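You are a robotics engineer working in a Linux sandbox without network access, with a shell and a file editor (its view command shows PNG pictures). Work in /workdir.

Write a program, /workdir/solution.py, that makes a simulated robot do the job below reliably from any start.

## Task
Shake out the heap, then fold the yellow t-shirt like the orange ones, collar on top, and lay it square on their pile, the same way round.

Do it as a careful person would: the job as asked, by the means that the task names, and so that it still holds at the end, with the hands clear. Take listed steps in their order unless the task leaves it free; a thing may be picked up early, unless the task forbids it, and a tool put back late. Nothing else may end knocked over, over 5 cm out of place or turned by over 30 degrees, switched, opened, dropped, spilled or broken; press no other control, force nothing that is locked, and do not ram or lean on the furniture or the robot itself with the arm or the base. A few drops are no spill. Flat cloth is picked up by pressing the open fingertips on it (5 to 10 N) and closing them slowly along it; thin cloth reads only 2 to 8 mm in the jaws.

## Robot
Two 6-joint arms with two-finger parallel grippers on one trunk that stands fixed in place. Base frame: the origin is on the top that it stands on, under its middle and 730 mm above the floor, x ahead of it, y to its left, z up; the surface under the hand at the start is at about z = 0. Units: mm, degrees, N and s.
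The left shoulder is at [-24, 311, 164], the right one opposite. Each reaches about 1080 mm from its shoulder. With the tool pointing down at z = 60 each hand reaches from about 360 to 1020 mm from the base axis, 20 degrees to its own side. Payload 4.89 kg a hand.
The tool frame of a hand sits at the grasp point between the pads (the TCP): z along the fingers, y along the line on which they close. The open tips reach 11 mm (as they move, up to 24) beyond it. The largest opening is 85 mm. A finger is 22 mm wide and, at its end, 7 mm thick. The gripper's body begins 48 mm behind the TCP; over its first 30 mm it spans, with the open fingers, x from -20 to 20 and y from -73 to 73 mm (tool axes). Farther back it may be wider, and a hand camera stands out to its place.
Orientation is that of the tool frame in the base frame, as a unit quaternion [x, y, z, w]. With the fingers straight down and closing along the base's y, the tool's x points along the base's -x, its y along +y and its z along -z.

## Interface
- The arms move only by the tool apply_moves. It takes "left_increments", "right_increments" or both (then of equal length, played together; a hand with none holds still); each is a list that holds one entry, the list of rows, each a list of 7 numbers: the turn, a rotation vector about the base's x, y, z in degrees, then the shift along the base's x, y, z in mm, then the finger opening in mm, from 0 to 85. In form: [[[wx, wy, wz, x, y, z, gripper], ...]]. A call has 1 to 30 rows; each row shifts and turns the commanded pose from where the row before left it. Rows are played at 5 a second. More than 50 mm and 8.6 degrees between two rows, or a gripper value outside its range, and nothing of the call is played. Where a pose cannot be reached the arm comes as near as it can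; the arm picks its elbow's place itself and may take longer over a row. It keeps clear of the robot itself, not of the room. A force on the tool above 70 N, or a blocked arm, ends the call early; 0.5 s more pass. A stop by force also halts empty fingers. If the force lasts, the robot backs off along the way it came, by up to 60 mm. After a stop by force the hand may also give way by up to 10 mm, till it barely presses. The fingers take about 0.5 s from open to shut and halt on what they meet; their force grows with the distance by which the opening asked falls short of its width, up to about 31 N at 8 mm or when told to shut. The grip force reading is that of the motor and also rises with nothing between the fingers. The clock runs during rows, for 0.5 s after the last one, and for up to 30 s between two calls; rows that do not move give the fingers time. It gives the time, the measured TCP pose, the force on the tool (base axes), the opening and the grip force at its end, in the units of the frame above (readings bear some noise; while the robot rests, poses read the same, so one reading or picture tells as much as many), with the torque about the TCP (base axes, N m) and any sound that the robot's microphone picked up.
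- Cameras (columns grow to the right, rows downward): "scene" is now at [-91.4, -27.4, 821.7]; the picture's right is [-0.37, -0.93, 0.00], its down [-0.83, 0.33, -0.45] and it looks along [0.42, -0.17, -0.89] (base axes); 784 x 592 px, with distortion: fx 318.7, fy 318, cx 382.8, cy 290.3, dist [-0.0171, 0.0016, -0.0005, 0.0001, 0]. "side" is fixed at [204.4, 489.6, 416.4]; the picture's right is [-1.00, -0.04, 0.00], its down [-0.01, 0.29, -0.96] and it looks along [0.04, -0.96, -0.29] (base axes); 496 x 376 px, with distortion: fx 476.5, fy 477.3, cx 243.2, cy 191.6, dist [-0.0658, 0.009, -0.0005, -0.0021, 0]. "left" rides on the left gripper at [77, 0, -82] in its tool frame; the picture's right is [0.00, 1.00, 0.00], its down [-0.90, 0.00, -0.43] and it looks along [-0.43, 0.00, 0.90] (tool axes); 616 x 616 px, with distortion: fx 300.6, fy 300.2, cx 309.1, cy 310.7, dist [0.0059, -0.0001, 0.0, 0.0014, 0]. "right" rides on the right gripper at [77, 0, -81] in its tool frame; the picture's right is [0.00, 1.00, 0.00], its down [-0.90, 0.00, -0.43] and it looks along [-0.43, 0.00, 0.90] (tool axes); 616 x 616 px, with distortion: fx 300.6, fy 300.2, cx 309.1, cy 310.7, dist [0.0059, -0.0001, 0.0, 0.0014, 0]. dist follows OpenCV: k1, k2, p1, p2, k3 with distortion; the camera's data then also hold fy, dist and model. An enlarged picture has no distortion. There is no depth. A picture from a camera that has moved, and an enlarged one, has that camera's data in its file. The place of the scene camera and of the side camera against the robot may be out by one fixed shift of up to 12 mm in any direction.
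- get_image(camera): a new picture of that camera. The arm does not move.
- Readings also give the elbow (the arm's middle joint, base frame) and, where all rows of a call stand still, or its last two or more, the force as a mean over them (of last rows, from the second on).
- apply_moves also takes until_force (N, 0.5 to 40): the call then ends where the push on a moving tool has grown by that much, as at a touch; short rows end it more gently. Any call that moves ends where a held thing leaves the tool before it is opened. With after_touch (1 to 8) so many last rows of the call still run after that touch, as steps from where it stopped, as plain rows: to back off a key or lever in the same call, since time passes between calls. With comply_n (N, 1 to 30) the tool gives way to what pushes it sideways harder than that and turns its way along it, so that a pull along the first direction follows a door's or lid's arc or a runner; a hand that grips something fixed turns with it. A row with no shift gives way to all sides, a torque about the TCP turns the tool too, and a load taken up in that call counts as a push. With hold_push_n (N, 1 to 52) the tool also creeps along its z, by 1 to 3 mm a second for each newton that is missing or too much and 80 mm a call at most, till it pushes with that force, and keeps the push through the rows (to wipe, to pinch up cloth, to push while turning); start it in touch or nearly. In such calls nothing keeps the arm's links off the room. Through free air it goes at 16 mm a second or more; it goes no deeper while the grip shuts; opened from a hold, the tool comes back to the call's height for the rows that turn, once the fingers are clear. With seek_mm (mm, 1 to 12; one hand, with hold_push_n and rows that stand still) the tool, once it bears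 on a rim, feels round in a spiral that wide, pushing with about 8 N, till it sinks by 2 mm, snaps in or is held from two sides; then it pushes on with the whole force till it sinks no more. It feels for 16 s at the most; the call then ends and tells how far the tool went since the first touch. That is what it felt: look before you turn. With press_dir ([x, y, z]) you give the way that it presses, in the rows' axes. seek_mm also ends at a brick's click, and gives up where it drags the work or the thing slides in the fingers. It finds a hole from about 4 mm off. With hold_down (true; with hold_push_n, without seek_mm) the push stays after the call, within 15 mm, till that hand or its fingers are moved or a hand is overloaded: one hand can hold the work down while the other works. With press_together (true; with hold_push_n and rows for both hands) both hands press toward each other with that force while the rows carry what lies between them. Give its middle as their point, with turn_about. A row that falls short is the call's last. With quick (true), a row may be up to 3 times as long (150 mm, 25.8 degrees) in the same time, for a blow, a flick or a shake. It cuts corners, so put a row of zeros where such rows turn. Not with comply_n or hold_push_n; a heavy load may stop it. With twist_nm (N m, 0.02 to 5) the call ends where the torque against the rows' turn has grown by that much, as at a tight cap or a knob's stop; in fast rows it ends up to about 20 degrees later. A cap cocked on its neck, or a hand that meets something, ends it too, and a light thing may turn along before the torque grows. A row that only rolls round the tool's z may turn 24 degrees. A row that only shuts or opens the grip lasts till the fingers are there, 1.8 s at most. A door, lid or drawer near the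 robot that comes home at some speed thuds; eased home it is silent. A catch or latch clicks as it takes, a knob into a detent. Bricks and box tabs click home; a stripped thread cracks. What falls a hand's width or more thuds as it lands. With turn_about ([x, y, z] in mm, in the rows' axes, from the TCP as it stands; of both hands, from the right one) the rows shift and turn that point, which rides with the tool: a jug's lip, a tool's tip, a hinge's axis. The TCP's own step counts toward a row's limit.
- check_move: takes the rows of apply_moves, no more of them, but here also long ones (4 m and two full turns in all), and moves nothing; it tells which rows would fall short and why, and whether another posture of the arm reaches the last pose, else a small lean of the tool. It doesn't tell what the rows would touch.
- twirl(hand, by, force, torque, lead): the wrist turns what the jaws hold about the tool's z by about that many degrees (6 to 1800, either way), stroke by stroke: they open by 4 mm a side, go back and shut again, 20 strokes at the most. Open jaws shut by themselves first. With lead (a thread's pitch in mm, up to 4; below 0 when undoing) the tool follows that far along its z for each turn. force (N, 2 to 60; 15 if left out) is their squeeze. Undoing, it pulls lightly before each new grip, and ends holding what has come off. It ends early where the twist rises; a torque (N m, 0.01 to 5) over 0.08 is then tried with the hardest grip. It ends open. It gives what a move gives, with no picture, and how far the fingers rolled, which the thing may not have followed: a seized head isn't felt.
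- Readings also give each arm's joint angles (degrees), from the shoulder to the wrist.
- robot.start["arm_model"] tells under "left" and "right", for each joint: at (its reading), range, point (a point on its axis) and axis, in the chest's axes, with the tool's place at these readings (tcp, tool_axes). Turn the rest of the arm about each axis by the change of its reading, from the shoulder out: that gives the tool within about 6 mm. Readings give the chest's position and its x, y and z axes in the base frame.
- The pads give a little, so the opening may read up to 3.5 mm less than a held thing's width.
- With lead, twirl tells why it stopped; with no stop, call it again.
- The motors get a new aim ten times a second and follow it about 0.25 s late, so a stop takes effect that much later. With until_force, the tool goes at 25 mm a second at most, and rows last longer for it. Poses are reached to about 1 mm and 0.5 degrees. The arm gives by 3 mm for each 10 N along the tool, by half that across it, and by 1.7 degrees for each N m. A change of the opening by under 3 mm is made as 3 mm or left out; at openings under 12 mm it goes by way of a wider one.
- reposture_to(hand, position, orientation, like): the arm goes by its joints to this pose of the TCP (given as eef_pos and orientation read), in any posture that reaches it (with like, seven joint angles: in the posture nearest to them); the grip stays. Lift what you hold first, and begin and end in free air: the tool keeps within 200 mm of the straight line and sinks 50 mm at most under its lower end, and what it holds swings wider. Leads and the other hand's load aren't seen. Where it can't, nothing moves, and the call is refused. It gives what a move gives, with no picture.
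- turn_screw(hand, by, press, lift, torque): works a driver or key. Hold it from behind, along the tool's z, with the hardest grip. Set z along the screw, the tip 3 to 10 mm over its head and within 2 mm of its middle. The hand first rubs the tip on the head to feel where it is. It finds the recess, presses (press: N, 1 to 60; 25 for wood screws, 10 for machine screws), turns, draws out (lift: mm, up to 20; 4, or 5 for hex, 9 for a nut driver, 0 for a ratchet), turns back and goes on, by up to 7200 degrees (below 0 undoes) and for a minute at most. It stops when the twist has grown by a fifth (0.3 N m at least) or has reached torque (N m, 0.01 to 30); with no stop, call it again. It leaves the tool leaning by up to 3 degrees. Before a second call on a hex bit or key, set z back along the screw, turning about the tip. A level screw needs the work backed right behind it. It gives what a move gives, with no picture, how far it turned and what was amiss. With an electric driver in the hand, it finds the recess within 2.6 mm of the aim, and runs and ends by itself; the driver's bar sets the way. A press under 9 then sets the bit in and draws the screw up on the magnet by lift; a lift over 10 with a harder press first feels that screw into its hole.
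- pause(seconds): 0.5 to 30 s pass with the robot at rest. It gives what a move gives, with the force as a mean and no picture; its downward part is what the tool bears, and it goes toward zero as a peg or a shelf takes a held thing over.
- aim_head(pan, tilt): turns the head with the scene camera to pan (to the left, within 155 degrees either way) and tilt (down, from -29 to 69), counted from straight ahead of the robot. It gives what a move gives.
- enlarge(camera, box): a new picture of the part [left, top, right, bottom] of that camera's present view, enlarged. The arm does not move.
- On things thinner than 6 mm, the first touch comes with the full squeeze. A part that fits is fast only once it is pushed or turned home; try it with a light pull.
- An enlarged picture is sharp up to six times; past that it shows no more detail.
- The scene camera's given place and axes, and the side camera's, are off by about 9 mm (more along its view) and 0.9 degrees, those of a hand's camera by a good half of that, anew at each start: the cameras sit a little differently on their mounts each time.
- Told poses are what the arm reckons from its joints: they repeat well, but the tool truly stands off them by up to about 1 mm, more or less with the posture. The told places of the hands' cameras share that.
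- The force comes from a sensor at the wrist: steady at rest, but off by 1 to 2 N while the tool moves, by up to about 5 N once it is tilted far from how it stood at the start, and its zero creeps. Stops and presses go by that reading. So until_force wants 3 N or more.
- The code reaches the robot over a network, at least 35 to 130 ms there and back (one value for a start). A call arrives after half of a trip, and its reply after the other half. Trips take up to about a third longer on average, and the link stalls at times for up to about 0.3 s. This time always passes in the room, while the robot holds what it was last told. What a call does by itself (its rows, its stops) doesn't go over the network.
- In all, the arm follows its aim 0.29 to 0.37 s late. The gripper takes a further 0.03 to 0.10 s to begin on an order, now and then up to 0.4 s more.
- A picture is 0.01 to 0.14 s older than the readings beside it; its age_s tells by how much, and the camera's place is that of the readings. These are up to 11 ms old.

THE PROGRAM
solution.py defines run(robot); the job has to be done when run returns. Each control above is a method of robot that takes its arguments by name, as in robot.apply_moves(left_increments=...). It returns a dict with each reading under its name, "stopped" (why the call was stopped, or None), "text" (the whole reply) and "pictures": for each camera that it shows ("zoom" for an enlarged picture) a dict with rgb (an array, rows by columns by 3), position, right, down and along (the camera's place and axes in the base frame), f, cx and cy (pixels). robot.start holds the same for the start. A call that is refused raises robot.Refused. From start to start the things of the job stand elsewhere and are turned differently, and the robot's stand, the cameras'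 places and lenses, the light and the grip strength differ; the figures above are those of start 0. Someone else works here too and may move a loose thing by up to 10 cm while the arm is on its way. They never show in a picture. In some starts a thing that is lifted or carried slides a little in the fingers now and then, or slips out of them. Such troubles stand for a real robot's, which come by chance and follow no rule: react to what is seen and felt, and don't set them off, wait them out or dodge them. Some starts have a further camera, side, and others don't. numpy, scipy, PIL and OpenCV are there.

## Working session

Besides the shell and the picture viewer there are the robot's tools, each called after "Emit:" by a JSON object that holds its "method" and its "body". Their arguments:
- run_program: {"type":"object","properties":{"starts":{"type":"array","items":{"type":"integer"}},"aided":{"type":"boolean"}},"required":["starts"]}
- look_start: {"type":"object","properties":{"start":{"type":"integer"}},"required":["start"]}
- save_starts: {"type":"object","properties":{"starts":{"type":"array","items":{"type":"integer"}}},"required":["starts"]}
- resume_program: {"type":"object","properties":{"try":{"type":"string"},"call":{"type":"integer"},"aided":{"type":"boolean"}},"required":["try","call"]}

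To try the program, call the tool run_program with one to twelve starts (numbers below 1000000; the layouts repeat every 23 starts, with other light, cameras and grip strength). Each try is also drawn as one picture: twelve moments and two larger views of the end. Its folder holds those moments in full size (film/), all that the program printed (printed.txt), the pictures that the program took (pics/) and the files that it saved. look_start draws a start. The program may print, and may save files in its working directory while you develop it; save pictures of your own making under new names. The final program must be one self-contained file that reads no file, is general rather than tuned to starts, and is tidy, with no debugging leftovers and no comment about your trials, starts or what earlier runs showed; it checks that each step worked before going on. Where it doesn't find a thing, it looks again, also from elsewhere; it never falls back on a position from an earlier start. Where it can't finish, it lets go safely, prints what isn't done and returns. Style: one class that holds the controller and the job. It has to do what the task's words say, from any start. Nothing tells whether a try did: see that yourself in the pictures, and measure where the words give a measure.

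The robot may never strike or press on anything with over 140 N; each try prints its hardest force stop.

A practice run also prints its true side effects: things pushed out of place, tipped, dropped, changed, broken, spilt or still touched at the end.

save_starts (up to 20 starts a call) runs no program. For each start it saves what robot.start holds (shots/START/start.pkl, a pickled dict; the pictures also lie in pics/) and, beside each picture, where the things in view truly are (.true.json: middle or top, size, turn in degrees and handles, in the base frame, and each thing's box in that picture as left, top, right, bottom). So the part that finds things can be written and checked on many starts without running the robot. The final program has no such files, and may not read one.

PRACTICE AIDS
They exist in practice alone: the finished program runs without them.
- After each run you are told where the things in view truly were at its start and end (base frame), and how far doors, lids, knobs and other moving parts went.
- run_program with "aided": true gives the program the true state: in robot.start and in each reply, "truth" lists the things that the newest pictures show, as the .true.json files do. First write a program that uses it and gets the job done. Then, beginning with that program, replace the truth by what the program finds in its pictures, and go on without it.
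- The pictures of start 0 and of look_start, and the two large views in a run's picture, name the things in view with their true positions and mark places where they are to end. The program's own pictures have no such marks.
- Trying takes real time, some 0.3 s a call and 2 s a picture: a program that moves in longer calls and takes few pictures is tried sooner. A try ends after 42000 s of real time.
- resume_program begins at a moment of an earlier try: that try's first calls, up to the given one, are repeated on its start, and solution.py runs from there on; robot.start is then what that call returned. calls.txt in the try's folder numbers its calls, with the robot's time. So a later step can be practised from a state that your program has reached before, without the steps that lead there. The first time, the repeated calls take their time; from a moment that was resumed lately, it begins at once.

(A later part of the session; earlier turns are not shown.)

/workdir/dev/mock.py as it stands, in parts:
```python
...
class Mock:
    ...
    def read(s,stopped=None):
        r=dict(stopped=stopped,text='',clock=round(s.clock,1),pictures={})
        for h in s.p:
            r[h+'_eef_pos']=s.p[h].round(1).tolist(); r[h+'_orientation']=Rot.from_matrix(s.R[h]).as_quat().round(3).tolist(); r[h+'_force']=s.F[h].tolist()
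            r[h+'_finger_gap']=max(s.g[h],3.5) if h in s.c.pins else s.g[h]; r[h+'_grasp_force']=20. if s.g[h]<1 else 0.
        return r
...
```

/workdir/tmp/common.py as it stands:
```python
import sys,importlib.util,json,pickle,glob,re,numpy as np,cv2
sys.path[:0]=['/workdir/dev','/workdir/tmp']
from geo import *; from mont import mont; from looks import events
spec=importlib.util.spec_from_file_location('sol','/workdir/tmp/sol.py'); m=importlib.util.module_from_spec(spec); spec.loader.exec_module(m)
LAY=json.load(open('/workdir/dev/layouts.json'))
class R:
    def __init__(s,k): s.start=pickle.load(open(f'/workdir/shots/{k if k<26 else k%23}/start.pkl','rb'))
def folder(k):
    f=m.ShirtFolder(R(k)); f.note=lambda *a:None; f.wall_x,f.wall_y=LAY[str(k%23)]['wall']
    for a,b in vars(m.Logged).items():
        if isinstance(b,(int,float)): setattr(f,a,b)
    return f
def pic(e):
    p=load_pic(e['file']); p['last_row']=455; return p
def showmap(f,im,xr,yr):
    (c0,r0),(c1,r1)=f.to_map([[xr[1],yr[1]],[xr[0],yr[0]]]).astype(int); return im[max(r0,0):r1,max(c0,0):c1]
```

```bash
cd /workdir && sed -n 420,460p dev/job.py; cat dev/log.py dev/e10.py dev/ids.py dev/survey.py dev/match.py dev/build.py; python3 dev/build.py solution.py head ctl survey match job log ids e10 && python3 -c "import ast;ast.parse(open('solution.py').read())" && wc -l solution.py
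```

```text
        self.note("hold", hold[1:], face_up)  # DEV
        self.pinch(hold.grasps)
        if hold.on_line:
            self.fold_sides(hold.way)
            self.repeats = 0
        else:
            self.lay_by_side(hold.way if face_up else -hold.way)
        return False

    def work(self):
        """Do the job; tell what is not done, if anything."""
        undone = "the time has run out"
        while self.state["clock"] < TIME_LIMIT and self.setbacks < 15:
            stacked = False
            try:
                if self.pile is None:
                    self.survey()
                stacked = self.next_step()
                if stacked:
                    self.check_pile()
                    return None
            except Trouble as trouble:
                self.note("TROUBLE", str(trouble))  # DEV
                undone = str(trouble)
                self.setbacks += 1
                if stacked and self.state["clock"] > self.redo_until:
                    break
                with contextlib.suppress(Trouble):
                    self.set_down()
        return undone

    def run(self):
        undone = self.work()
        with contextlib.suppress(Trouble):
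            self.go_and_look()
        if undone:
            print(f"The yellow t-shirt does not lie neatly folded on the pile: {undone}.")

import time, traceback, json
class Logged(ShirtFolder):
    z_depth=2.; taper=5.; widen=6.; strip_slack=22.; waist_inset=42.; pile_lead=55.; end_shift=-7.; waist_shift=3.; inward=5.; lay_speed=200.; sink=18.; redo_until=0.; slow_pinch=False; upper_hold=True
    string_path=((650,585,450,1),(650,585,450,1),(500,520,450,1),(200,280,500,1),(50,70,450,1),(0,30,350,1))
    def note(self,*a):
        with open('log.txt','a') as f: print(*[np.round(x,2).tolist() if isinstance(x,(np.ndarray,float,np.floating)) else x for x in a],file=f)
    n=0
    def call(self,name,**k):
        t=time.time(); r=super().call(name,**k); self.n+=1
        o={a:b for a,b in k.items() if 'increments' not in a and a!='quick'}
        rows=[len(b[0]) for a,b in k.items() if 'increments' in a][:1]
        text=[l for l in r.get('text','').split('\n') if l and not l.startswith(('left','right','clock','chest','head pan','truth'))]
        self.note(f"#{self.n} t={r.get('clock')} real={time.time()-t:.0f} {name} {rows} {o}", 'STOP '+str(r['stopped']) if r.get('stopped') else '', ' | '.join(text)[:400] if name=='apply_moves' else '')
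        if name=='apply_moves':
            for h in HANDS:
                if h+'_increments' in k: self.note('     ',h,self.pose(h).round().astype(int).tolist(),'F',self.force(h),'gap',self.gap(h))
        if r.get('truth') and name=='get_image':
            self.note('   truth',json.dumps([{a:b for a,b in t.items() if a!='box'} for t in r['truth'] if 'shirt' in t['name']],separators=(',',':')))
        return r
    def check_gaps(self,hand,gaps,rows):
        if gaps.min()<5:
            i=gaps.argmin(); k=int(np.argmin([p[i].min() for p in self.parts])); name=(['joint','wallx','wally','table','self','mast']+list(self.obstacles)+['arm'])[k]; j=int(self.parts[k][i].argmin())
            self.note('      tight',hand,round(float(gaps.min())),name,divmod(j,18) if name=='arm' else divmod(j,10) if name=='self' else j,'row',int(i),'of',len(rows),rows[i].round().astype(int).tolist())
        super().check_gaps(hand,gaps,rows)
    plans=[]
    def plan(self,routes):
        p=super().plan(routes); self.plans.append({h:(p[h][:,:6] if h in p else self.pose(h)[None]).round(1).tolist() for h in HANDS}); return p
    def match_pattern(self,mask):
        m=super().match_pattern(mask)
        if m: self.note('match',round(m['score']),m['frame'][0].round(),round(heading(m['frame'][1][1]),1))
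        return m
    def pinch(self,grasps,*a,**k):
        self.note('pinch',{h:g.place.round().tolist() for h,g in grasps.items()}); super().pinch(grasps,*a,**k)
    def hang(self,*a):
        r=super().hang(*a); self.note('span',r); return r
    def find_pile(self,p):
        r=super().find_pile(p); self.note('pile',*r); return r
    def align_camera(self,h,p):
        super().align_camera(h,p); self.note('camera',h,self.camera_error[h])
    def shake_and_string_out(self):
        r=super().shake_and_string_out(); self.note('trailing',*r); return r
for _n in ('shake_out','lay_by_ends','lay_by_side','fold_sides','stack','set_down','check_pile'):
    def _w(self,*a,_n=_n): self.note('==',_n,self.state['clock']); return getattr(ShirtFolder,_n)(self,*a)
    setattr(Logged,_n,_w)

class Enough(Exception): pass
class Exp(Logged):
    misses=0
    def pic(self,c): return self.call('get_image',camera=c)['pictures'][c]
    def views(self):
        self.pic('scene')
        if 'side' in self.robot.start['pictures']: self.pic('side')
    def shake_out(self,*a):
        if self.state['clock']>125: raise Enough()
        super().shake_out(*a)
    def pinch(self,*a,**k):
        try: super().pinch(*a,**k)
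        except Trouble as t:
            if 'holds no' in str(t):
                self.misses+=1
                if self.misses>=2: self.slow_pinch=True; self.note('SLOW')
            raise
    def lay_by_side(self,*a):
        if self.state['clock']>170: raise Enough()
        super().lay_by_side(*a)
    def hang(self,*a):
        r=super().hang(*a); self.pic('scene'); return r
    def carry(self,path,tilts=None):
        super().carry(path,tilts)
        if tilts: self.views()
    def set_down(self):
        self.views(); super().set_down()
def run(robot):
    f=Exp(robot); sid=start_id(robot.start); f.note('START',sid,VARIANTS.get(sid))
    for k,v in VARIANTS.get(sid,{}).items(): setattr(f,k,v)
    try:
        f.call('aim_head',pan=-15,tilt=55)
        f.run(); print('end',f.state['clock'])
    except Exception as e:
        f.note(traceback.format_exc()); print('FAIL',f.state.get('clock'),repr(e)[:100])
    json.dump(f.plans,open('plans.json','w')); f.plans.clear()
VARIANTS={k:dict(upper_hold=False) for k in (0,5,17,11,19,4)}
IDS={0: (388.5, 381.1, 319), 1: (387.7, 350.8, 352), 2: (561.1, 366.7, 396), 3: (385.8, 510.5, 357), 4: (386.6, 340.1, 380), 5: (475.2, 357.1, 326), 6: (388.0, 424.3, 412), 7: (558.3, 405.9, 362), 8: (560.0, 379.4, 317), 9: (560.8, 485.1, 315), 10: (474.3, 414.7, 347), 11: (473.6, 468.6, 319), 12: (560.7, 330.0, 349), 13: (474.5, 461.6, 317), 14: (386.4, 329.0, 326), 15: (561.0, 474.0, 315), 16: (388.6, 340.4, 380), 17: (474.7, 381.3, 352), 18: (387.2, 309.4, 333), 19: (474.6, 337.3, 370), 20: (385.3, 453.9, 375), 21: (470.9, 440.0, 356), 22: (557.0, 455.9, 315), 23: (474.0, 334.5, 384), 24: (388.2, 374.9, 364), 25: (559.4, 346.2, 344)}
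def start_id(st):
    k=(st["left_eef_pos"][0],st["right_eef_pos"][0],round(st["pictures"]["scene"]["f"]))
    return min(IDS,key=lambda i:sum(abs(a-b) for a,b in zip(IDS[i],k)))
    # ---------------------------------------------------------------- the room

    def table_edge(self, pictures, axis, sign, across):
        """Where the wood ends and a wall begins, along a base axis."""
        scores = []
        for picture in pictures:
            logs, known = self.top_view(picture)
            hue = 2.5 * logs[..., 1] - 1.5 * logs[..., 0] - logs[..., 2]
            lane = (self.map_xy[..., 1 - axis] > across[0]) & (self.map_xy[..., 1 - axis] < across[1])
            hue = np.where(known & lane & (hue < 0.4), hue, np.nan)
            step = np.roll(hue, 6 * sign, axis) - np.roll(hue, -6 * sign, axis)
            line = np.roll(logs[..., 1], -5 * sign, axis) - logs[..., 1]
            scores.append(np.clip(step, -0.2, 0.2) + 0.15 * np.clip(line, 0, 0.4))
        scores = np.concatenate(scores, 1 - axis)
        profile = np.nansum(scores, 1 - axis) / np.maximum(np.isfinite(scores).sum(1 - axis), 60)
        places = self.map_xy[:, 0, 0] if axis == 0 else self.map_xy[0, :, 1]
        profile[sign * places < 400] = 0
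        if profile.max() < 0.06:
            raise Trouble("the edge of the table is not in view")
        near = (np.abs(places - places[profile.argmax()]) < 20) & (profile > 0.6 * profile.max())
        return float(np.average(places[near], weights=profile[near]))

    def find_walls(self, pictures):
        self.wall_x = self.table_edge(pictures, 0, 1, (-520, 150))
        self.wall_y = self.table_edge(pictures, 1, -1, (220, self.wall_x - 30))

    def find_pile(self, picture):
        """Middle, heading of the collar end and size (length, width) of the top orange shirt."""
        colours = self.colours(picture, PILE_TOP - 9)
        lit = self.largest(self.morph(colours["orange"], cv2.MORPH_OPEN, 7))
        near = cv2.distanceTransform((~lit).astype(np.uint8), cv2.DIST_L2, 5) * MAP_STEP < 220
        pile = self.largest(lit | self.morph(colours["reddish"], cv2.MORPH_OPEN, 3) & near)
        pile |= self.morph(self.hull(pile), cv2.MORPH_ERODE, 5)
        inside = self.morph(pile, cv2.MORPH_ERODE, 21)
        sun, hills = colours["white"] & inside, colours["green"] & inside
        hidden = self.morph(pile, cv2.MORPH_DILATE, 5) & ~colours["known"]
        if pile.sum() * MAP_STEP ** 2 < 25000 or min(sun.sum(), hills.sum()) < 50 or hidden.sum() > 30:
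            raise Trouble("the pile is not in full view")
        collar = heading(self.map_xy[sun].mean(0) - self.map_xy[hills].mean(0))
        return self.fit_box(pile, collar)

    def fit_box(self, mask, guess):
        """Middle, heading and size of the rectangle that fits a mask's straight sides best."""
        edge = self.outline(mask)
        best = None
        for angle in guess + np.arange(-15, 15.1, 0.5):
            frame = turned(angle)
            local = edge @ frame.T
            low, high = np.percentile(local, [2, 98], axis=0)
            middle, sides, error = (low + high) / 2, np.zeros((2, 2)), 0.0
            for axis in (0, 1):
                straight = np.abs(local[:, 1 - axis] - middle[1 - axis]) < 0.4 * (high - low)[1 - axis]
                for end, half in enumerate((local[:, axis] < middle[axis], local[:, axis] >= middle[axis])):
                    values = np.append(local[straight & half, axis], (low, high)[end][axis])
                    sides[end, axis] = np.median(values)
                    error += np.abs(values - sides[end, axis]).mean()
            if best is None or error < best[0]:
                best = error, sides.mean(0) @ frame, float(wrap(angle)), sides[1] - sides[0]
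        return best[1:]

    def find_other_heap(self, picture):
        blue = self.largest(self.morph(self.colours(picture, 20.0)["blue"] & (self.map_xy[..., 1] < self.wall_y + 1200),
                                       cv2.MORPH_OPEN, 7))
        if blue.sum() * MAP_STEP ** 2 > 8000:
            middle, radius = cv2.minEnclosingCircle(self.outline(blue).astype(np.float32))
            self.obstacles["other heap"] = (np.array(middle), 0.9 * radius, 125.0)

    # ---------------------------------------------------------------- the shirt's pattern

    @staticmethod
    def frame(origin, angle):
        """Origin and the rows across, along of a shirt whose collar points to this heading."""
        return np.asarray(origin, float), np.stack([direction(angle - 90), direction(angle)])

    @staticmethod
    def pattern_outline(spacing=6.0):
        """Points round the flat shirt and their outward normals."""
        corners = np.vstack([PATTERN, PATTERN[-2:0:-1] * [-1, 1]])
        points, normals = [], []
        for a, b in zip(corners, np.roll(corners, -1, 0)):
            count = round(np.linalg.norm(b - a) / spacing)
            points.extend(a + np.outer((np.arange(count) + 0.5) / count, b - a))
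            normals.extend([unit([b[1] - a[1], a[0] - b[0]])] * count)
        return np.array(points), np.array(normals)

    @staticmethod
    def kinks(line, span):
        """Corners of a closed line and the directions in which they point."""
        back, ahead = unit(np.roll(line, span, 0) - line), unit(np.roll(line, -span, 0) - line)
        sharp = (back * ahead).sum(1)
        peaks = (sharp > -0.75) & (sharp == ndimage.maximum_filter1d(sharp, span + 3, mode="wrap"))
        return line[peaks], -unit(back + ahead)[peaks]

    def settle(self, distance, pivot, turn, local, facing, schedule):
        """Slide and turn copies of some pattern points, given as complex numbers, onto the outline nearby."""
        slope = -unit(np.stack(np.gradient(distance), -1)) @ [1, 1j]
        for width, reach in schedule:
            arm = turn * local
            cells = np.rint(self.to_map(np.stack([(pivot + arm).real, (pivot + arm).imag], -1))).astype(int)
            cells = np.clip(cells[..., 1], 0, MAP_SHAPE[0] - 1), np.clip(cells[..., 0], 0, MAP_SHAPE[1] - 1)
            error, normal = distance[cells], turn * facing
            fits = ((slope[cells] * normal.conj()).real > 0.85) * np.exp(-(error / width) ** 2) * (np.abs(local) < reach)
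            rates = np.stack([normal.real, normal.imag, (1j * arm * normal.conj()).real / 100], -1)
            weighted = np.swapaxes(rates * fits[..., None], 1, 2)
            step = -np.linalg.solve(weighted @ rates + 0.3 * np.eye(3), weighted @ error[..., None])
            pivot, turn = pivot + step[:, 0] + 1j * step[:, 1], turn * np.exp(0.01j * step[:, 2])
        return pivot, turn, fits

    def match_pattern(self, shirt):
        """Where the flat shirt's outline runs along most of the outline that is seen, and its sun lies on the one seen."""
        mask = shirt.mask
        inside = mask.astype(np.uint8)
        distance = MAP_STEP * (cv2.distanceTransform(1 - inside, cv2.DIST_L2, 5) - cv2.distanceTransform(inside, cv2.DIST_L2, 5))
        distance = cv2.GaussianBlur(distance, (0, 0), 1.2)
        outline, normals = self.pattern_outline()
        points = outline @ [1, 1j]
        own, own_way = (a @ [1, 1j] for a in self.kinks(outline, 4))
        seen, seen_way = (a @ [1, 1j] for a in self.kinks(self.outline(mask), 11))
        if not len(seen):
            return None
        turn = (seen_way[:, None, None] / own_way[:, None] * np.exp([-0.2j, 0.2j])).reshape(-1, 1)
        local = points - np.tile(np.repeat(own, 2), len(seen))[:, None]
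        pivot, turn, fits = self.settle(distance, np.repeat(seen, 2 * len(own))[:, None], turn, local, normals @ [1, 1j],
                                        ((14, 110), (12, 160), (12, 250), (10, 600), (8, 600), (7, 600), (7, 600)))
        origin = pivot + turn * (local[:, :1] - points[0])
        cloth = (self.map_xy[::8, ::8][mask[::8, ::8]] @ [1, 1j] - origin) / turn
        across, along = np.abs(cloth.real), cloth.imag
        covered = ((along > -10) & (along < 495 - 0.5 * np.maximum(across - 70, 0))
                   & (across < np.where(along > 260, 285, 185))).mean(1)
        scores = 6 * fits @ np.where(outline[:, 1] > 255, 1.3, 0.7) + 500 * (covered - 1)
        if shirt.sun is not None:
            scores += 250 * np.exp(-np.abs((shirt.sun @ [1, 1j] - origin) / turn - 1j * SUN)[:, 0] ** 2 / 50 ** 2)
        best = scores.argmax()
        return dict(frame=self.frame([origin[best, 0].real, origin[best, 0].imag], np.angle(turn[best, 0], deg=True) + 90),
                    score=scores[best], points=outline, normals=normals, fits=fits[best] > 0.3, distance=distance)

    def refit(self, match, place, low, high):
        """Where a place of the pattern lies by the outline within a box alone: the frame there, and how well it fits."""
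        origin, axes = match["frame"]
        part = self.within(match, low, high)
        steps = np.array([-20.0, 0.0, 20.0])
        start = (origin + place @ axes) @ [1, 1j]
        pivot = (start + steps[:, None] + 1j * steps).reshape(-1, 1)
        pivot, turn, fits = self.settle(match["distance"], pivot, np.full_like(pivot, axes[0] @ [1, 1j]),
                                        (match["points"][part] - place) @ [1, 1j], match["normals"][part] @ [1, 1j],
                                        [(width, 600) for width in (16, 12, 10, 8, 6, 6, 6)])
        best = np.argmax(fits.mean(1) - np.abs(pivot[:, 0] - start) / 250)
        return self.frame([pivot[best, 0].real, pivot[best, 0].imag], np.angle(turn[best, 0], deg=True) + 90), fits[best].mean()

    @staticmethod
    def within(match, low, high):
        return ((match["points"] >= np.minimum(low, high)) & (match["points"] <= np.maximum(low, high))).all(1)

    def find_tips(self, mask):
        """Points of the outline that stick out: (place, way out, the share of a disc round it that is cloth)."""
        disc = cv2.getStructuringElement(cv2.MORPH_ELLIPSE, (31, 31)).astype(np.float32)
        edge, cloth = self.outline(mask), self.map_xy[mask]
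        cols, rows = np.rint(self.to_map(edge)).astype(int).T
        fills = cv2.filter2D(mask.astype(np.float32), -1, disc / disc.sum())[rows, cols]
        fills = ndimage.gaussian_filter1d(fills, 1.5, mode="wrap")
        peaks = (fills < 0.39) & (fills == ndimage.minimum_filter1d(fills, 31, mode="wrap"))
        return [(tip, unit(tip - cloth[np.linalg.norm(cloth - tip, axis=1) < 45].mean(0)), fill)
                for tip, fill in zip(edge[peaks], fills[peaks])]

    def find_corner(self, mask, match, kind, side):
        """The tip that sticks out where a corner of the pattern belongs: (place, way out, how sure), or None."""
        origin, axes = match["frame"]
        corner, outward = np.multiply(CORNERS[kind], [side, 1])
        seen = max(match["fits"][self.within(match, corner - 90, corner + 90)].mean(), 0.6)
        tips = [(tip, out, seen - np.linalg.norm(tip - origin - corner @ axes) / 260 - 0.15 * (1 - out @ (outward @ axes)))
                for tip, out, _ in self.find_tips(mask)]
        return max((tip for tip in tips if tip[2] > 0.1), key=lambda tip: tip[2], default=None)
import sys
parts=sys.argv[2:]
open(sys.argv[1],'w').write(''.join(open(f'/workdir/dev/{p}.py').read() for p in parts))
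1208 solution.py
```

Emit:
{"method": "run_program", "body": {"starts": [0,2,5,9,17,20,11,13,19,1,4,24], "aided": true}}

```text
start 0: the program ran to its end; ended at 173 s after 74 calls; force stops 0; side effects: none; picture: runs/018_start0/film.png
truly, at the start (base frame, mm): yellow t-shirt middle [283.0, -137.0, 35.0], its own corners (two of the hem, then the upper outer ends) [[288.0, -56.0, 2.0], [306.0, -132.0, 1.0], [185.0, -153.0, 1.0], [356.0, -76.0, 3.0]], the middle of its top edge [230.0, -228.0, 2.0], 17% lying open; folded orange t-shirt middle [248.0, 127.0, 37.0], turned -88.0 degrees; folded orange t-shirt middle [246.0, 119.0, 16.0], turned -90.0 degrees; laundry board middle [247.0, 120.0, 3.0], turned -89.0 degrees
truly, at the end (base frame, mm): yellow t-shirt middle [237.0, 127.0, 60.0], its own corners (two of the hem, then the upper outer ends) [[373.0, 197.0, 59.0], [345.0, 39.0, 60.0], [296.0, 147.0, 65.0], [288.0, 121.0, 53.0]], the middle of its top edge [353.0, 159.0, 58.0], 29% lying open; folded orange t-shirt middle [248.0, 127.0, 37.0], turned -88.0 degrees; folded orange t-shirt middle [246.0, 119.0, 16.0], turned -90.0 degrees
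end 173.4

start 2: the program ran to its end; ended at 181 s after 81 calls; force stops 0; side effects: none; picture: runs/018_start2/film.png
truly, at the start (base frame, mm): yellow t-shirt middle [263.0, -119.0, 35.0], its own corners (two of the hem, then the upper outer ends) [[259.0, -200.0, 2.0], [240.0, -124.0, 1.0], [361.0, -102.0, 1.0], [190.0, -180.0, 3.0]], the middle of its top edge [316.0, -28.0, 1.0], 17% lying open; folded orange t-shirt middle [274.0, 109.0, 37.0], turned -88.0 degrees; folded orange t-shirt middle [272.0, 102.0, 16.0], turned -90.0 degrees; laundry board middle [273.0, 103.0, 3.0], turned -89.0 degrees; blue shorts middle [502.0, 333.0, 33.0], its own corners (two of the hem, then the upper outer ends) [[554.0, 324.0, 1.0], [549.0, 441.0, 1.0], [441.0, 456.0, 3.0], [414.0, 306.0, 3.0]], the middle of its top edge [485.0, 411.0, 1.0], 18% lying open
truly, at the end (base frame, mm): yellow t-shirt middle [267.0, 107.0, 60.0], its own corners (two of the hem, then the upper outer ends) [[379.0, 167.0, 60.0], [379.0, 66.0, 59.0], [316.0, 92.0, 64.0], [318.0, 107.0, 65.0]], the middle of its top edge [382.0, 89.0, 60.0], 28% lying open; folded orange t-shirt middle [274.0, 109.0, 37.0], turned -88.0 degrees; folded orange t-shirt middle [272.0, 102.0, 16.0], turned -90.0 degrees
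end 181.1

start 5: the program ran to its end; ended at 158 s after 65 calls; force stops 0; side effects: none; picture: runs/018_start5/film.png
truly, at the start (base frame, mm): yellow t-shirt middle [283.0, -137.0, 35.0], its own corners (two of the hem, then the upper outer ends) [[288.0, -56.0, 2.0], [306.0, -132.0, 1.0], [185.0, -153.0, 1.0], [356.0, -76.0, 3.0]], the middle of its top edge [230.0, -228.0, 2.0], 17% lying open; folded orange t-shirt middle [241.0, 142.0, 37.0], turned -82.0 degrees; folded orange t-shirt middle [243.0, 139.0, 16.0], turned -85.0 degrees; laundry board middle [241.0, 135.0, 3.0], turned -84.0 degrees; blue shorts middle [502.0, 333.0, 33.0], its own corners (two of the hem, then the upper outer ends) [[554.0, 324.0, 1.0], [549.0, 441.0, 1.0], [441.0, 456.0, 3.0], [414.0, 306.0, 3.0]], the middle of its top edge [485.0, 411.0, 1.0], 18% lying open
truly, at the end (base frame, mm): yellow t-shirt middle [473.0, -325.0, 18.0], its own corners (two of the hem, then the upper outer ends) [[455.0, -259.0, 7.0], [502.0, -136.0, 2.0], [564.0, -174.0, 13.0], [455.0, -507.0, 7.0]], the middle of its top edge [517.0, -391.0, 9.0], 35% lying open; folded orange t-shirt middle [241.0, 142.0, 37.0], turned -82.0 degrees; folded orange t-shirt middle [243.0, 139.0, 16.0], turned -85.0 degrees
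FAIL 157.5 Enough()

start 9: the program ran to its end; ended at 210 s after 84 calls; force stops 0; side effects: child tee is still touched; picture: runs/018_start9/film.png
truly, at the start (base frame, mm): yellow t-shirt middle [283.0, -137.0, 35.0], its own corners (two of the hem, then the upper outer ends) [[288.0, -56.0, 2.0], [306.0, -132.0, 1.0], [185.0, -153.0, 1.0], [356.0, -76.0, 3.0]], the middle of its top edge [230.0, -228.0, 2.0], 17% lying open
truly, at the end (base frame, mm): yellow t-shirt middle [502.0, -214.0, 8.0], its own corners (two of the hem, then the upper outer ends) [[592.0, 55.0, 7.0], [469.0, -132.0, 2.0], [559.0, -410.0, 39.0], [294.0, -159.0, 5.0]], the middle of its top edge [415.0, -365.0, 3.0], 54% lying open; blue shorts middle [502.0, 333.0, 33.0], its own corners (two of the hem, then the upper outer ends) [[554.0, 324.0, 1.0], [549.0, 441.0, 1.0], [441.0, 456.0, 3.0], [414.0, 306.0, 3.0]], the middle of its top edge [485.0, 411.0, 1.0], 18% lying open; folded orange t-shirt middle [226.0, 205.0, 37.0], turned -75.0 degrees; laundry board middle [227.0, 198.0, 3.0], turned -77.0 degrees; folded orange t-shirt middle [229.0, 204.0, 16.0], turned -78.0 degrees
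FAIL 210.1 Enough()

start 17: the program ran to its end; ended at 176 s after 68 calls; force stops 0; side effects: child tee is still touched; picture: runs/018_start17/film.png
truly, at the start (base frame, mm): yellow t-shirt middle [263.0, -119.0, 35.0], its own corners (two of the hem, then the upper outer ends) [[259.0, -200.0, 2.0], [240.0, -124.0, 1.0], [361.0, -102.0, 1.0], [190.0, -180.0, 3.0]], the middle of its top edge [316.0, -28.0, 2.0], 17% lying open; folded orange t-shirt middle [236.0, 183.0, 37.0], turned -96.0 degrees; folded orange t-shirt middle [233.0, 170.0, 16.0], turned -99.0 degrees; laundry board middle [234.0, 177.0, 3.0], turned -97.0 degrees; blue shorts middle [502.0, 333.0, 33.0], its own corners (two of the hem, then the upper outer ends) [[554.0, 324.0, 1.0], [549.0, 441.0, 1.0], [441.0, 456.0, 3.0], [414.0, 306.0, 3.0]], the middle of its top edge [485.0, 411.0, 1.0], 18% lying open
truly, at the end (base frame, mm): yellow t-shirt middle [448.0, -223.0, 7.0], its own corners (two of the hem, then the upper outer ends) [[439.0, -91.0, 2.0], [599.0, -71.0, 31.0], [591.0, -386.0, 32.0], [227.0, -213.0, 1.0]], the middle of its top edge [388.0, -410.0, 5.0], 73% lying open; blue shorts middle [502.0, 333.0, 33.0], its own corners (two of the hem, then the upper outer ends) [[554.0, 324.0, 1.0], [549.0, 441.0, 1.0], [441.0, 456.0, 3.0], [414.0, 306.0, 3.0]], the middle of its top edge [485.0, 411.0, 1.0], 18% lying open; folded orange t-shirt middle [236.0, 183.0, 37.0], turned -96.0 degrees; laundry board middle [234.0, 177.0, 3.0], turned -97.0 degrees; folded orange t-shirt middle [233.0, 170.0, 16.0], turned -99.0 degrees
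FAIL 175.7 Enough()

start 20: the program ran to its end; ended at 206 s after 86 calls; force stops 0; side effects: none; picture: runs/018_start20/film.png
truly, at the start (base frame, mm): yellow t-shirt middle [263.0, -119.0, 35.0], its own corners (two of the hem, then the upper outer ends) [[259.0, -200.0, 2.0], [240.0, -124.0, 1.0], [361.0, -102.0, 1.0], [190.0, -180.0, 3.0]], the middle of its top edge [316.0, -28.0, 2.0], 17% lying open; folded orange t-shirt middle [218.0, 207.0, 37.0], turned -86.0 degrees; folded orange t-shirt middle [219.0, 201.0, 16.0], turned -89.0 degrees; laundry board middle [217.0, 200.0, 3.0], turned -87.0 degrees
truly, at the end (base frame, mm): yellow t-shirt middle [206.0, 206.0, 60.0], its own corners (two of the hem, then the upper outer ends) [[320.0, 232.0, 58.0], [313.0, 130.0, 55.0], [267.0, 196.0, 58.0], [255.0, 252.0, 60.0]], the middle of its top edge [324.0, 229.0, 60.0], 28% lying open; folded orange t-shirt middle [218.0, 207.0, 37.0], turned -86.0 degrees; folded orange t-shirt middle [219.0, 201.0, 16.0], turned -89.0 degrees
end 205.5

start 11: the program ran to its end; ended at 175 s after 84 calls; force stops 0; side effects: none; picture: runs/018_start11/film.png
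truly, at the start (base frame, mm): yellow t-shirt middle [233.0, -187.0, 35.0], its own corners (two of the hem, then the upper outer ends) [[238.0, -106.0, 2.0], [256.0, -182.0, 1.0], [135.0, -204.0, 1.0], [306.0, -126.0, 3.0]], the middle of its top edge [180.0, -278.0, 2.0], 17% lying open; blue shorts middle [452.0, 283.0, 33.0], its own corners (two of the hem, then the upper outer ends) [[504.0, 274.0, 1.0], [499.0, 391.0, 1.0], [391.0, 406.0, 3.0], [364.0, 256.0, 3.0]], the middle of its top edge [435.0, 361.0, 1.0], 18% lying open
truly, at the end (base frame, mm): yellow t-shirt middle [131.0, 206.0, 60.0], its own corners (two of the hem, then the upper outer ends) [[241.0, 303.0, 56.0], [248.0, 140.0, 57.0], [189.0, 223.0, 54.0], [188.0, 228.0, 64.0]], the middle of its top edge [247.0, 178.0, 53.0], 30% lying open; folded orange t-shirt middle [140.0, 208.0, 37.0], turned -86.0 degrees; folded orange t-shirt middle [141.0, 202.0, 16.0], turned -89.0 degrees
The yellow t-shirt does not lie neatly folded on the pile: the shirt on the pile is not folded neatly.
end 174.8

start 13: the program ran to its end; ended at 149 s after 63 calls; force stops 0; side effects: none; picture: runs/018_start13/film.png
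truly, at the start (base frame, mm): yellow t-shirt middle [233.0, -87.0, 35.0], its own corners (two of the hem, then the upper outer ends) [[238.0, -6.0, 2.0], [256.0, -82.0, 1.0], [135.0, -104.0, 1.0], [306.0, -26.0, 3.0]], the middle of its top edge [180.0, -178.0, 2.0], 17% lying open
truly, at the end (base frame, mm): yellow t-shirt middle [443.0, -78.0, 6.0], its own corners (two of the hem, then the upper outer ends) [[264.0, -218.0, 2.0], [509.0, -382.0, 8.0], [320.0, -78.0, 17.0], [346.0, 126.0, 2.0]], the middle of its top edge [519.0, 111.0, 12.0], 59% lying open; folded orange t-shirt middle [147.0, 211.0, 37.0], turned -86.0 degrees; folded orange t-shirt middle [148.0, 206.0, 16.0], turned -88.0 degrees
FAIL 148.9 Enough()

start 19: the program ran to its end; ended at 176 s after 81 calls; force stops 0; side effects: child tee is still touched; picture: runs/018_start19/film.png
truly, at the start (base frame, mm): yellow t-shirt middle [233.0, -187.0, 35.0], its own corners (two of the hem, then the upper outer ends) [[238.0, -106.0, 2.0], [256.0, -182.0, 1.0], [135.0, -204.0, 1.0], [306.0, -126.0, 3.0]], the middle of its top edge [180.0, -278.0, 2.0], 17% lying open; blue shorts middle [452.0, 283.0, 33.0], its own corners (two of the hem, then the upper outer ends) [[504.0, 274.0, 1.0], [499.0, 391.0, 1.0], [391.0, 406.0, 3.0], [364.0, 256.0, 3.0]], the middle of its top edge [435.0, 361.0, 1.0], 18% lying open
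truly, at the end (base frame, mm): yellow t-shirt middle [391.0, -246.0, 9.0], its own corners (two of the hem, then the upper outer ends) [[573.0, -45.0, 13.0], [257.0, -22.0, 3.0], [254.0, -285.0, 1.0], [526.0, -383.0, 5.0]], the middle of its top edge [335.0, -309.0, 2.0], 64% lying open; blue shorts middle [452.0, 283.0, 33.0], its own corners (two of the hem, then the upper outer ends) [[504.0, 274.0, 1.0], [499.0, 391.0, 1.0], [391.0, 406.0, 3.0], [364.0, 256.0, 3.0]], the middle of its top edge [435.0, 361.0, 1.0], 18% lying open
FAIL 176.4 Enough()

start 1: the program ran to its end; ended at 186 s after 77 calls; force stops 0; side effects: none; picture: runs/018_start1/film.png
truly, at the start (base frame, mm): yellow t-shirt middle [113.0, -169.0, 35.0], its own corners (two of the hem, then the upper outer ends) [[109.0, -250.0, 2.0], [90.0, -174.0, 1.0], [211.0, -152.0, 1.0], [40.0, -230.0, 3.0]], the middle of its top edge [166.0, -78.0, 2.0], 17% lying open; blue shorts middle [352.0, 283.0, 33.0], its own corners (two of the hem, then the upper outer ends) [[404.0, 274.0, 1.0], [399.0, 391.0, 1.0], [291.0, 406.0, 3.0], [264.0, 256.0, 3.0]], the middle of its top edge [335.0, 361.0, 1.0], 18% lying open
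truly, at the end (base frame, mm): yellow t-shirt middle [428.0, -168.0, 12.0], its own corners (two of the hem, then the upper outer ends) [[286.0, -302.0, 2.0], [410.0, -434.0, 2.0], [330.0, -210.0, 1.0], [407.0, 36.0, 1.0]], the middle of its top edge [439.0, 7.0, 9.0], 37% lying open; folded orange t-shirt middle [69.0, 198.0, 37.0], turned -92.0 degrees; folded orange t-shirt middle [66.0, 188.0, 16.0], turned -95.0 degrees
FAIL 186.0 Enough()

start 4: the program ran to its end; ended at 145 s after 54 calls; force stops 0; side effects: none; picture: runs/018_start4/film.png
truly, at the start (base frame, mm): yellow t-shirt middle [113.0, -169.0, 35.0], its own corners (two of the hem, then the upper outer ends) [[109.0, -250.0, 2.0], [90.0, -174.0, 1.0], [211.0, -152.0, 1.0], [40.0, -230.0, 3.0]], the middle of its top edge [166.0, -78.0, 2.0], 17% lying open; blue shorts middle [352.0, 283.0, 33.0], its own corners (two of the hem, then the upper outer ends) [[404.0, 274.0, 1.0], [399.0, 391.0, 1.0], [291.0, 406.0, 3.0], [264.0, 256.0, 3.0]], the middle of its top edge [335.0, 361.0, 1.0], 18% lying open
truly, at the end (base frame, mm): yellow t-shirt middle [395.0, -243.0, 8.0], its own corners (two of the hem, then the upper outer ends) [[231.0, -67.0, 6.0], [276.0, -401.0, 1.0], [433.0, -487.0, 11.0], [422.0, 19.0, 10.0]], the middle of its top edge [493.0, -237.0, 5.0], 51% lying open; folded orange t-shirt middle [75.0, 197.0, 37.0], turned -91.0 degrees; folded orange t-shirt middle [73.0, 187.0, 16.0], turned -94.0 degrees
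FAIL 144.8 Enough()

start 24: the program ran to its end; ended at 208 s after 83 calls; force stops 0; side effects: none; picture: runs/018_start24/film.png
truly, at the start (base frame, mm): yellow t-shirt middle [113.0, -169.0, 35.0], its own corners (two of the hem, then the upper outer ends) [[109.0, -250.0, 2.0], [90.0, -174.0, 1.0], [211.0, -152.0, 1.0], [40.0, -230.0, 3.0]], the middle of its top edge [166.0, -78.0, 2.0], 17% lying open; blue shorts middle [352.0, 283.0, 33.0], its own corners (two of the hem, then the upper outer ends) [[404.0, 274.0, 1.0], [399.0, 391.0, 1.0], [291.0, 406.0, 3.0], [264.0, 256.0, 3.0]], the middle of its top edge [335.0, 361.0, 1.0], 18% lying open
truly, at the end (base frame, mm): yellow t-shirt middle [356.0, -421.0, 21.0], its own corners (two of the hem, then the upper outer ends) [[298.0, -249.0, 10.0], [317.0, -283.0, 2.0], [359.0, -341.0, 50.0], [412.0, -437.0, 24.0]], the middle of its top edge [359.0, -600.0, 21.0], 28% lying open; folded orange t-shirt middle [69.0, 198.0, 37.0], turned -92.0 degrees; folded orange t-shirt middle [66.0, 188.0, 16.0], turned -95.0 degrees
FAIL 207.5 Enough()
```

```bash
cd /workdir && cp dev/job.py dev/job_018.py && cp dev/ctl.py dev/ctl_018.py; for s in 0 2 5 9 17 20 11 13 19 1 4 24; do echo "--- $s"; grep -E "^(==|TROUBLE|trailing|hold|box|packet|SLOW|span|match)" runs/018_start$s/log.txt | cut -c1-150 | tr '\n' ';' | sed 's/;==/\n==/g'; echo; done
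```

```text
--- 0
match 237 [83.0, 186.0] -34.8
== shake_out 14.5;trailing [496.0, -154.0] [-0.26, 0.97] 373.35;trailing [526.0, -48.0] [0.3, 0.95] 478.42;trailing [588.0, -14.0] [0.37, 0.93] 518.99
== lay_by_ends 84.1;span 556.95;match 932 [693.0, -17.0] -135.9;hold (False, -1) False
== lay_by_side 111.9;span 379.74;match 988 [505.0, -32.0] -103.7;hold (True, -1) True
== fold_sides 136.6;span 436.58;box [419.53, -276.92] -90.5 [462.01, 195.25] [[12.52, 2.61], [12.32, 16.93]] [78.84, 15.15]
== stack 148.4
== check_pile 169.2;packet [-4.89, 2.95] -1.0 [234.98, 218.32] [226.05, 203.91] [[2.68, 6.51], [15.42, 9.38]] [-43.84, 18.85] 0;
--- 2
match 232 [624.0, -168.0] 149.8
== shake_out 15.2;trailing [488.0, -234.0] [0.28, 0.96] 301.65;trailing [412.0, -528.0] [-0.96, -0.28] 92.11;trailing [548.0, -94.0] [0.59, 0.81] 443.69;trailing [372.0, -34.0] [-0.56, 0.83] 518.9
== lay_by_ends 89.7;span 575.82;match 714 [701.0, -390.0] 134.4;hold (False, 1) False
== lay_by_side 118.5;span 381.61;match 816 [312.0, -64.0] -84.0;hold (True, 1) True
== fold_sides 143.2;span 432.76;box [409.72, -295.33] -89.0 [463.63, 202.13] [[4.73, 5.59], [19.7, 3.17]] [82.36, 2.86]
== stack 154.7
== check_pile 176.9;packet [-3.57, 6.38] 2.5 [228.63, 218.1] [222.29, 200.01] [[2.93, 9.05], [11.69, 4.31]] [-38.46, 0.1] 0;
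--- 5
match 231 [78.0, 184.0] -34.2
== shake_out 17.0;trailing [500.0, -156.0] [-0.44, 0.9] 374.15;trailing [616.0, -164.0] [0.88, 0.47] 382.17;trailing [564.0, -64.0] [0.76, 0.65] 468.95;trailing [546.0, -130.0] [0.9, 0.43] 402.06;trailing [582.0, -294.0] [1.0, 0.02] 247.99;TROUBLE the shirt stays tangled
== set_down 121.4;match 448 [114.0, -248.0] -22.5
== shake_out 124.1;trailing [564.0, -410.0] [0.92, -0.39] 132.95;TROUBLE the right hand holds no cloth
== set_down 154.6;match 370 [103.0, -268.0] 3.3;
--- 9
match 246 [83.0, 189.0] -35.9
== shake_out 14.6;trailing [398.0, -336.0] [-0.65, 0.76] 229.52;trailing [586.0, -72.0] [0.41, 0.91] 475.61;trailing [488.0, -64.0] [0.4, 0.92] 476.55
== lay_by_ends 75.5;span 525.65;match 333 [780.0, -296.0] 155.5
== shake_out 90.4;trailing [446.0, -108.0] [-0.07, 1.0] 434.99;trailing [450.0, -308.0] [-0.9, 0.44] 237.64;trailing [468.0, -250.0] [-0.56, 0.83] 292.03;trailing [452.0, -212.0] [-0.85, 0.53] 332.34;trailing [498.0, -88.0] [-0.15, 0.99] 452.2
== lay_by_ends 184.1;span 522.2;match 654 [727.0, -13.0] -128.2;hold (False, -1) False;
--- 17
match 227 [627.0, -160.0] 150.6
== shake_out 15.3;trailing [476.0, -244.0] [-0.37, 0.93] 287.24;trailing [420.0, -182.0] [-0.96, 0.29] 358.31;trailing [458.0, -122.0] [-0.9, 0.44] 410.68;trailing [424.0, -118.0] [-0.88, 0.48] 420.12;trailing [490.0, -108.0] [-0.03, 1.0] 422.28
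== lay_by_ends 124.6;span 485.84;match 537 [757.0, 31.0] -137.3;hold (False, -1) False
== lay_by_side 147.1;span 338.58;match 664 [513.0, 40.0] -105.0;hold (False, 1) False;
--- 20
match 245 [625.0, -169.0] 149.6
== shake_out 14.4;trailing [472.0, -200.0] [0.37, 0.93] 338.65;trailing [446.0, -88.0] [0.16, 0.99] 452.48;trailing [412.0, -248.0] [-0.6, 0.8] 304.74;trailing [456.0, -220.0] [-0.35, 0.94] 320.66;trailing [636.0, -94.0] [0.9, 0.43] 457.45
== lay_by_ends 111.8;span 515.13;match 980 [707.0, -323.0] 139.9;hold (False, 1) True
== lay_by_side 140.2;span 411.57;match 1172 [465.0, 9.0] -95.5;hold (True, -1) True
== fold_sides 167.3;span 439.54;box [429.98, -204.38] -90.5 [467.51, 210.83] [[9.33, 3.65], [11.31, 3.38]] [82.89, 7.88]
== stack 179.3
== check_pile 201.6;packet [-5.44, 1.4] -3.5 [227.11, 217.22] [222.33, 199.69] [[5.25, 1.71], [9.63, 4.93]] [-39.8, 10.27] 0;
--- 11
match 239 [26.0, 134.0] -34.9
== shake_out 15.9;trailing [556.0, -160.0] [0.85, 0.52] 443.88;trailing [332.0, -320.0] [-1.0, 0.03] 299.53;trailing [554.0, -110.0] [0.08, 1.0] 492.13
== lay_by_ends 71.1;span 500.19;match 613 [193.0, -227.0] 4.6;hold (False, 1) False
== lay_by_side 97.4;span 381.75;match 787 [347.0, 15.0] -86.9;hold (False, -1) True
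== lay_by_side 117.8;span 354.69;match 778 [347.0, 6.0] -83.7;hold (True, 1) True
== fold_sides 137.1;span 434.8;box [365.72, -208.26] -88.5 [472.81, 202.03] [[7.88, 2.7], [11.63, 6.58]] [79.97, -11.72]
== stack 149.2
== check_pile 171.0;packet [-8.21, 2.43] -1.5 [221.72, 226.78] [220.02, 197.96] [[23.06, 11.78], [17.47, 53.06]] [-36.37, -15.85] 0;TROUBLE the shirt on the pile is not folded neatly;
--- 13
match 228 [31.0, 235.0] -34.5
== shake_out 14.5;trailing [370.0, -272.0] [-0.27, 0.96] 230.83;trailing [500.0, -80.0] [0.38, 0.93] 407.54;trailing [514.0, -112.0] [0.74, 0.67] 377.39;trailing [420.0, -12.0] [0.12, 0.99] 474.92
== lay_by_ends 90.5;span 491.31;match 351 [689.0, 57.0] -154.9
== shake_out 104.1;trailing [408.0, 12.0] [-0.35, 0.94] 501.31
== lay_by_ends 135.9;span 537.65;match 542 [381.0, -298.0] 57.7;
--- 19
match 229 [33.0, 136.0] -34.6
== shake_out 14.4;trailing [444.0, -174.0] [-0.46, 0.89] 398.58;trailing [528.0, -86.0] [0.43, 0.9] 489.89;trailing [492.0, -130.0] [0.44, 0.9] 442.71;trailing [508.0, -108.0] [0.72, 0.69] 464.9
== lay_by_ends 85.5;span 545.34;match 678 [705.0, -399.0] 135.1;hold (False, 1) False
== lay_by_side 113.0;span 350.69;match 416 [279.0, 89.0] -71.4;hold (False, -1) False
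== lay_by_side 136.4;span 372.69;match 656 [377.0, 37.0] -87.3;hold (False, 1) True
== lay_by_side 158.0;span 261.81;match 578 [401.0, -37.0] -93.5;hold (False, 1) True;
--- 1
match 191 [348.0, -462.0] 151.8
== shake_out 15.1;trailing [246.0, -350.0] [-0.81, 0.58] 256.87;trailing [410.0, -148.0] [0.48, 0.88] 433.87;trailing [260.0, -150.0] [-0.88, 0.48] 441.14;trailing [368.0, -158.0] [0.33, 0.94] 420.76;trailing [414.0, -246.0] [0.66, 0.75] 336.92;TROUBLE the shirt stays tangled
== set_down 97.5;match 372 [-27.0, -315.0] -29.2
== shake_out 100.1;trailing [380.0, -188.0] [0.42, 0.91] 392.03;trailing [312.0, -266.0] [-0.62, 0.79] 316.38;trailing [410.0, -110.0] [0.66, 0.75] 471.07
== lay_by_ends 172.6;span 523.75;match 292 [567.0, 50.0] -92.3;
--- 4
match 192 [-156.0, -384.0] 69.0
== shake_out 14.4;trailing [420.0, -124.0] [0.42, 0.91] 473.89;trailing [286.0, -232.0] [-0.14, 0.99] 372.56;trailing [420.0, -240.0] [0.84, 0.54] 359.68;trailing [422.0, -270.0] [0.87, 0.49] 330.23;trailing [276.0, -172.0] [-0.23, 0.97] 433.51
== lay_by_ends 131.7;span 510.69;match 336 [680.0, -96.0] -145.5;
--- 24
match 208 [311.0, 217.0] -146.7
== shake_out 17.6;trailing [290.0, -294.0] [-0.32, 0.95] 297.14;trailing [420.0, -178.0] [0.57, 0.82] 409.12;trailing [376.0, -136.0] [0.37, 0.93] 447.58;trailing [414.0, -112.0] [0.55, 0.84] 473.08
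== lay_by_ends 103.4;span 535.82;match 378 [701.0, -121.0] -163.2
== shake_out 117.0;trailing [416.0, -154.0] [0.5, 0.86] 432.23;trailing [386.0, -150.0] [0.39, 0.92] 433.19;trailing [410.0, -220.0] [0.55, 0.84] 365.27;trailing [398.0, -234.0] [0.44, 0.9] 351.17;trailing [404.0, -222.0] [0.46, 0.89] 364.02;TROUBLE the shirt stays tangled
== set_down 204.8;match 507 [-19.0, -332.0] -23.7;
```

```bash
cd /workdir/tmp && cat looks3.py looks4.py fin2.py
```

```text
from looks import *
import json
def truth(e):
    for x in e['notes']:
        if x.strip().startswith('truth'):
            for t in json.loads(x.strip()[6:]):
                if 'yellow' in t['name']: return t
def vt(e,xr=(130,680),yr=(-680,150)):
    im=ortho(load_pic(e['file']),4,xr,yr,1.3,False); P=lambda p:(int((yr[1]-p[1])/1.3),int((xr[1]-p[0])/1.3))
    for x in e['notes']:
        if x.startswith('pinch'):
            for h,p in eval(x[6:]).items(): cv2.circle(im,P(p),9,(0,0,255) if h=='right' else (255,0,0),2)
    t=truth(e)
    if t:
        for k,p in zip('HHSSN',t['own_corners']+[t['neck']]): cv2.putText(im,k,(P(p)[0]-8,P(p)[1]+8),0,0.8,(255,255,255) if k=='H' else (255,0,255) if k=='S' else (0,255,0),2)
    return im
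if __name__=='__main__':
    run=sys.argv[1]; cols=int(sys.argv[2]); ims=[];lab=[]
    for s in sys.argv[3:]:
        for e in events(f'/workdir/runs/{run}_start{s}'):
            n=' '.join(e['notes'])
            if e['file'] and e['t']>20 and re.search('match|box|trailing',n):
                m=re.search(r'match (-?\d+)',n); t=re.search(r'trailing \[.*?\] \[.*?\] (\d+)',n)
                ims.append(vt(e)); lab.append(f"{s} t{e['t']:.0f} "+('M'+m.group(1) if m else 'T'+t.group(1) if t else 'box'))
    mont(ims,'/workdir/tmp/m1.png',cols,1960//cols,lab)
from looks3 import *
run=sys.argv[1]; cols=int(sys.argv[2]); ims=[];lab=[]
for s in sys.argv[3:]:
    for e in events(f'/workdir/runs/{run}_start{s}'):
        n=' '.join(e['notes'])
        if e['file'] and e['t']>20 and re.search('match|box',n):
            m=re.search(r'match (-?\d+)',n); t=truth(e)
            ims.append(vt(e)); lab.append(f"{s} t{e['t']:.0f} "+('M'+m.group(1) if m else 'box')+(f" o{t.get('lies_open')}" if t else ''))
mont(ims,'/workdir/tmp/m1.png',cols,1960//cols,lab)
from common import *
ims=[];lab=[]
for d in sys.argv[1:]:
    ev=events('/workdir/runs/'+d)
    for e in ev:
        n=' '.join(e['notes'])
        if e['file'] and re.search(r'(^| )box \[',n):
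            b=[x for x in e['notes'] if x.startswith('box')][0]; px,py=eval(b[4:b.index(']')+1])
            ims.append(ortho(load_pic(e['file']),9,(px-200,px+200),(py-290,py+290),1.0)); lab.append(d+' strip')
        if e['file'] and 'packet' in n:
            pl=[x for x in open('/workdir/runs/'+d+'/log.txt') if x.startswith('pile')][-1]; px,py=eval(pl[5:pl.index(']')+1])
            ims+=[ortho(load_pic(e['file']),60,(px-170,px+170),(py-190,py+190),0.7)]; lab+=[d]
mont(ims,'/workdir/tmp/m1.png',4,490,lab)
```

```bash
cd /workdir/tmp && python3 fin2.py 018_start0 018_start2 018_start20 018_start11
```

```text
(no output)
```

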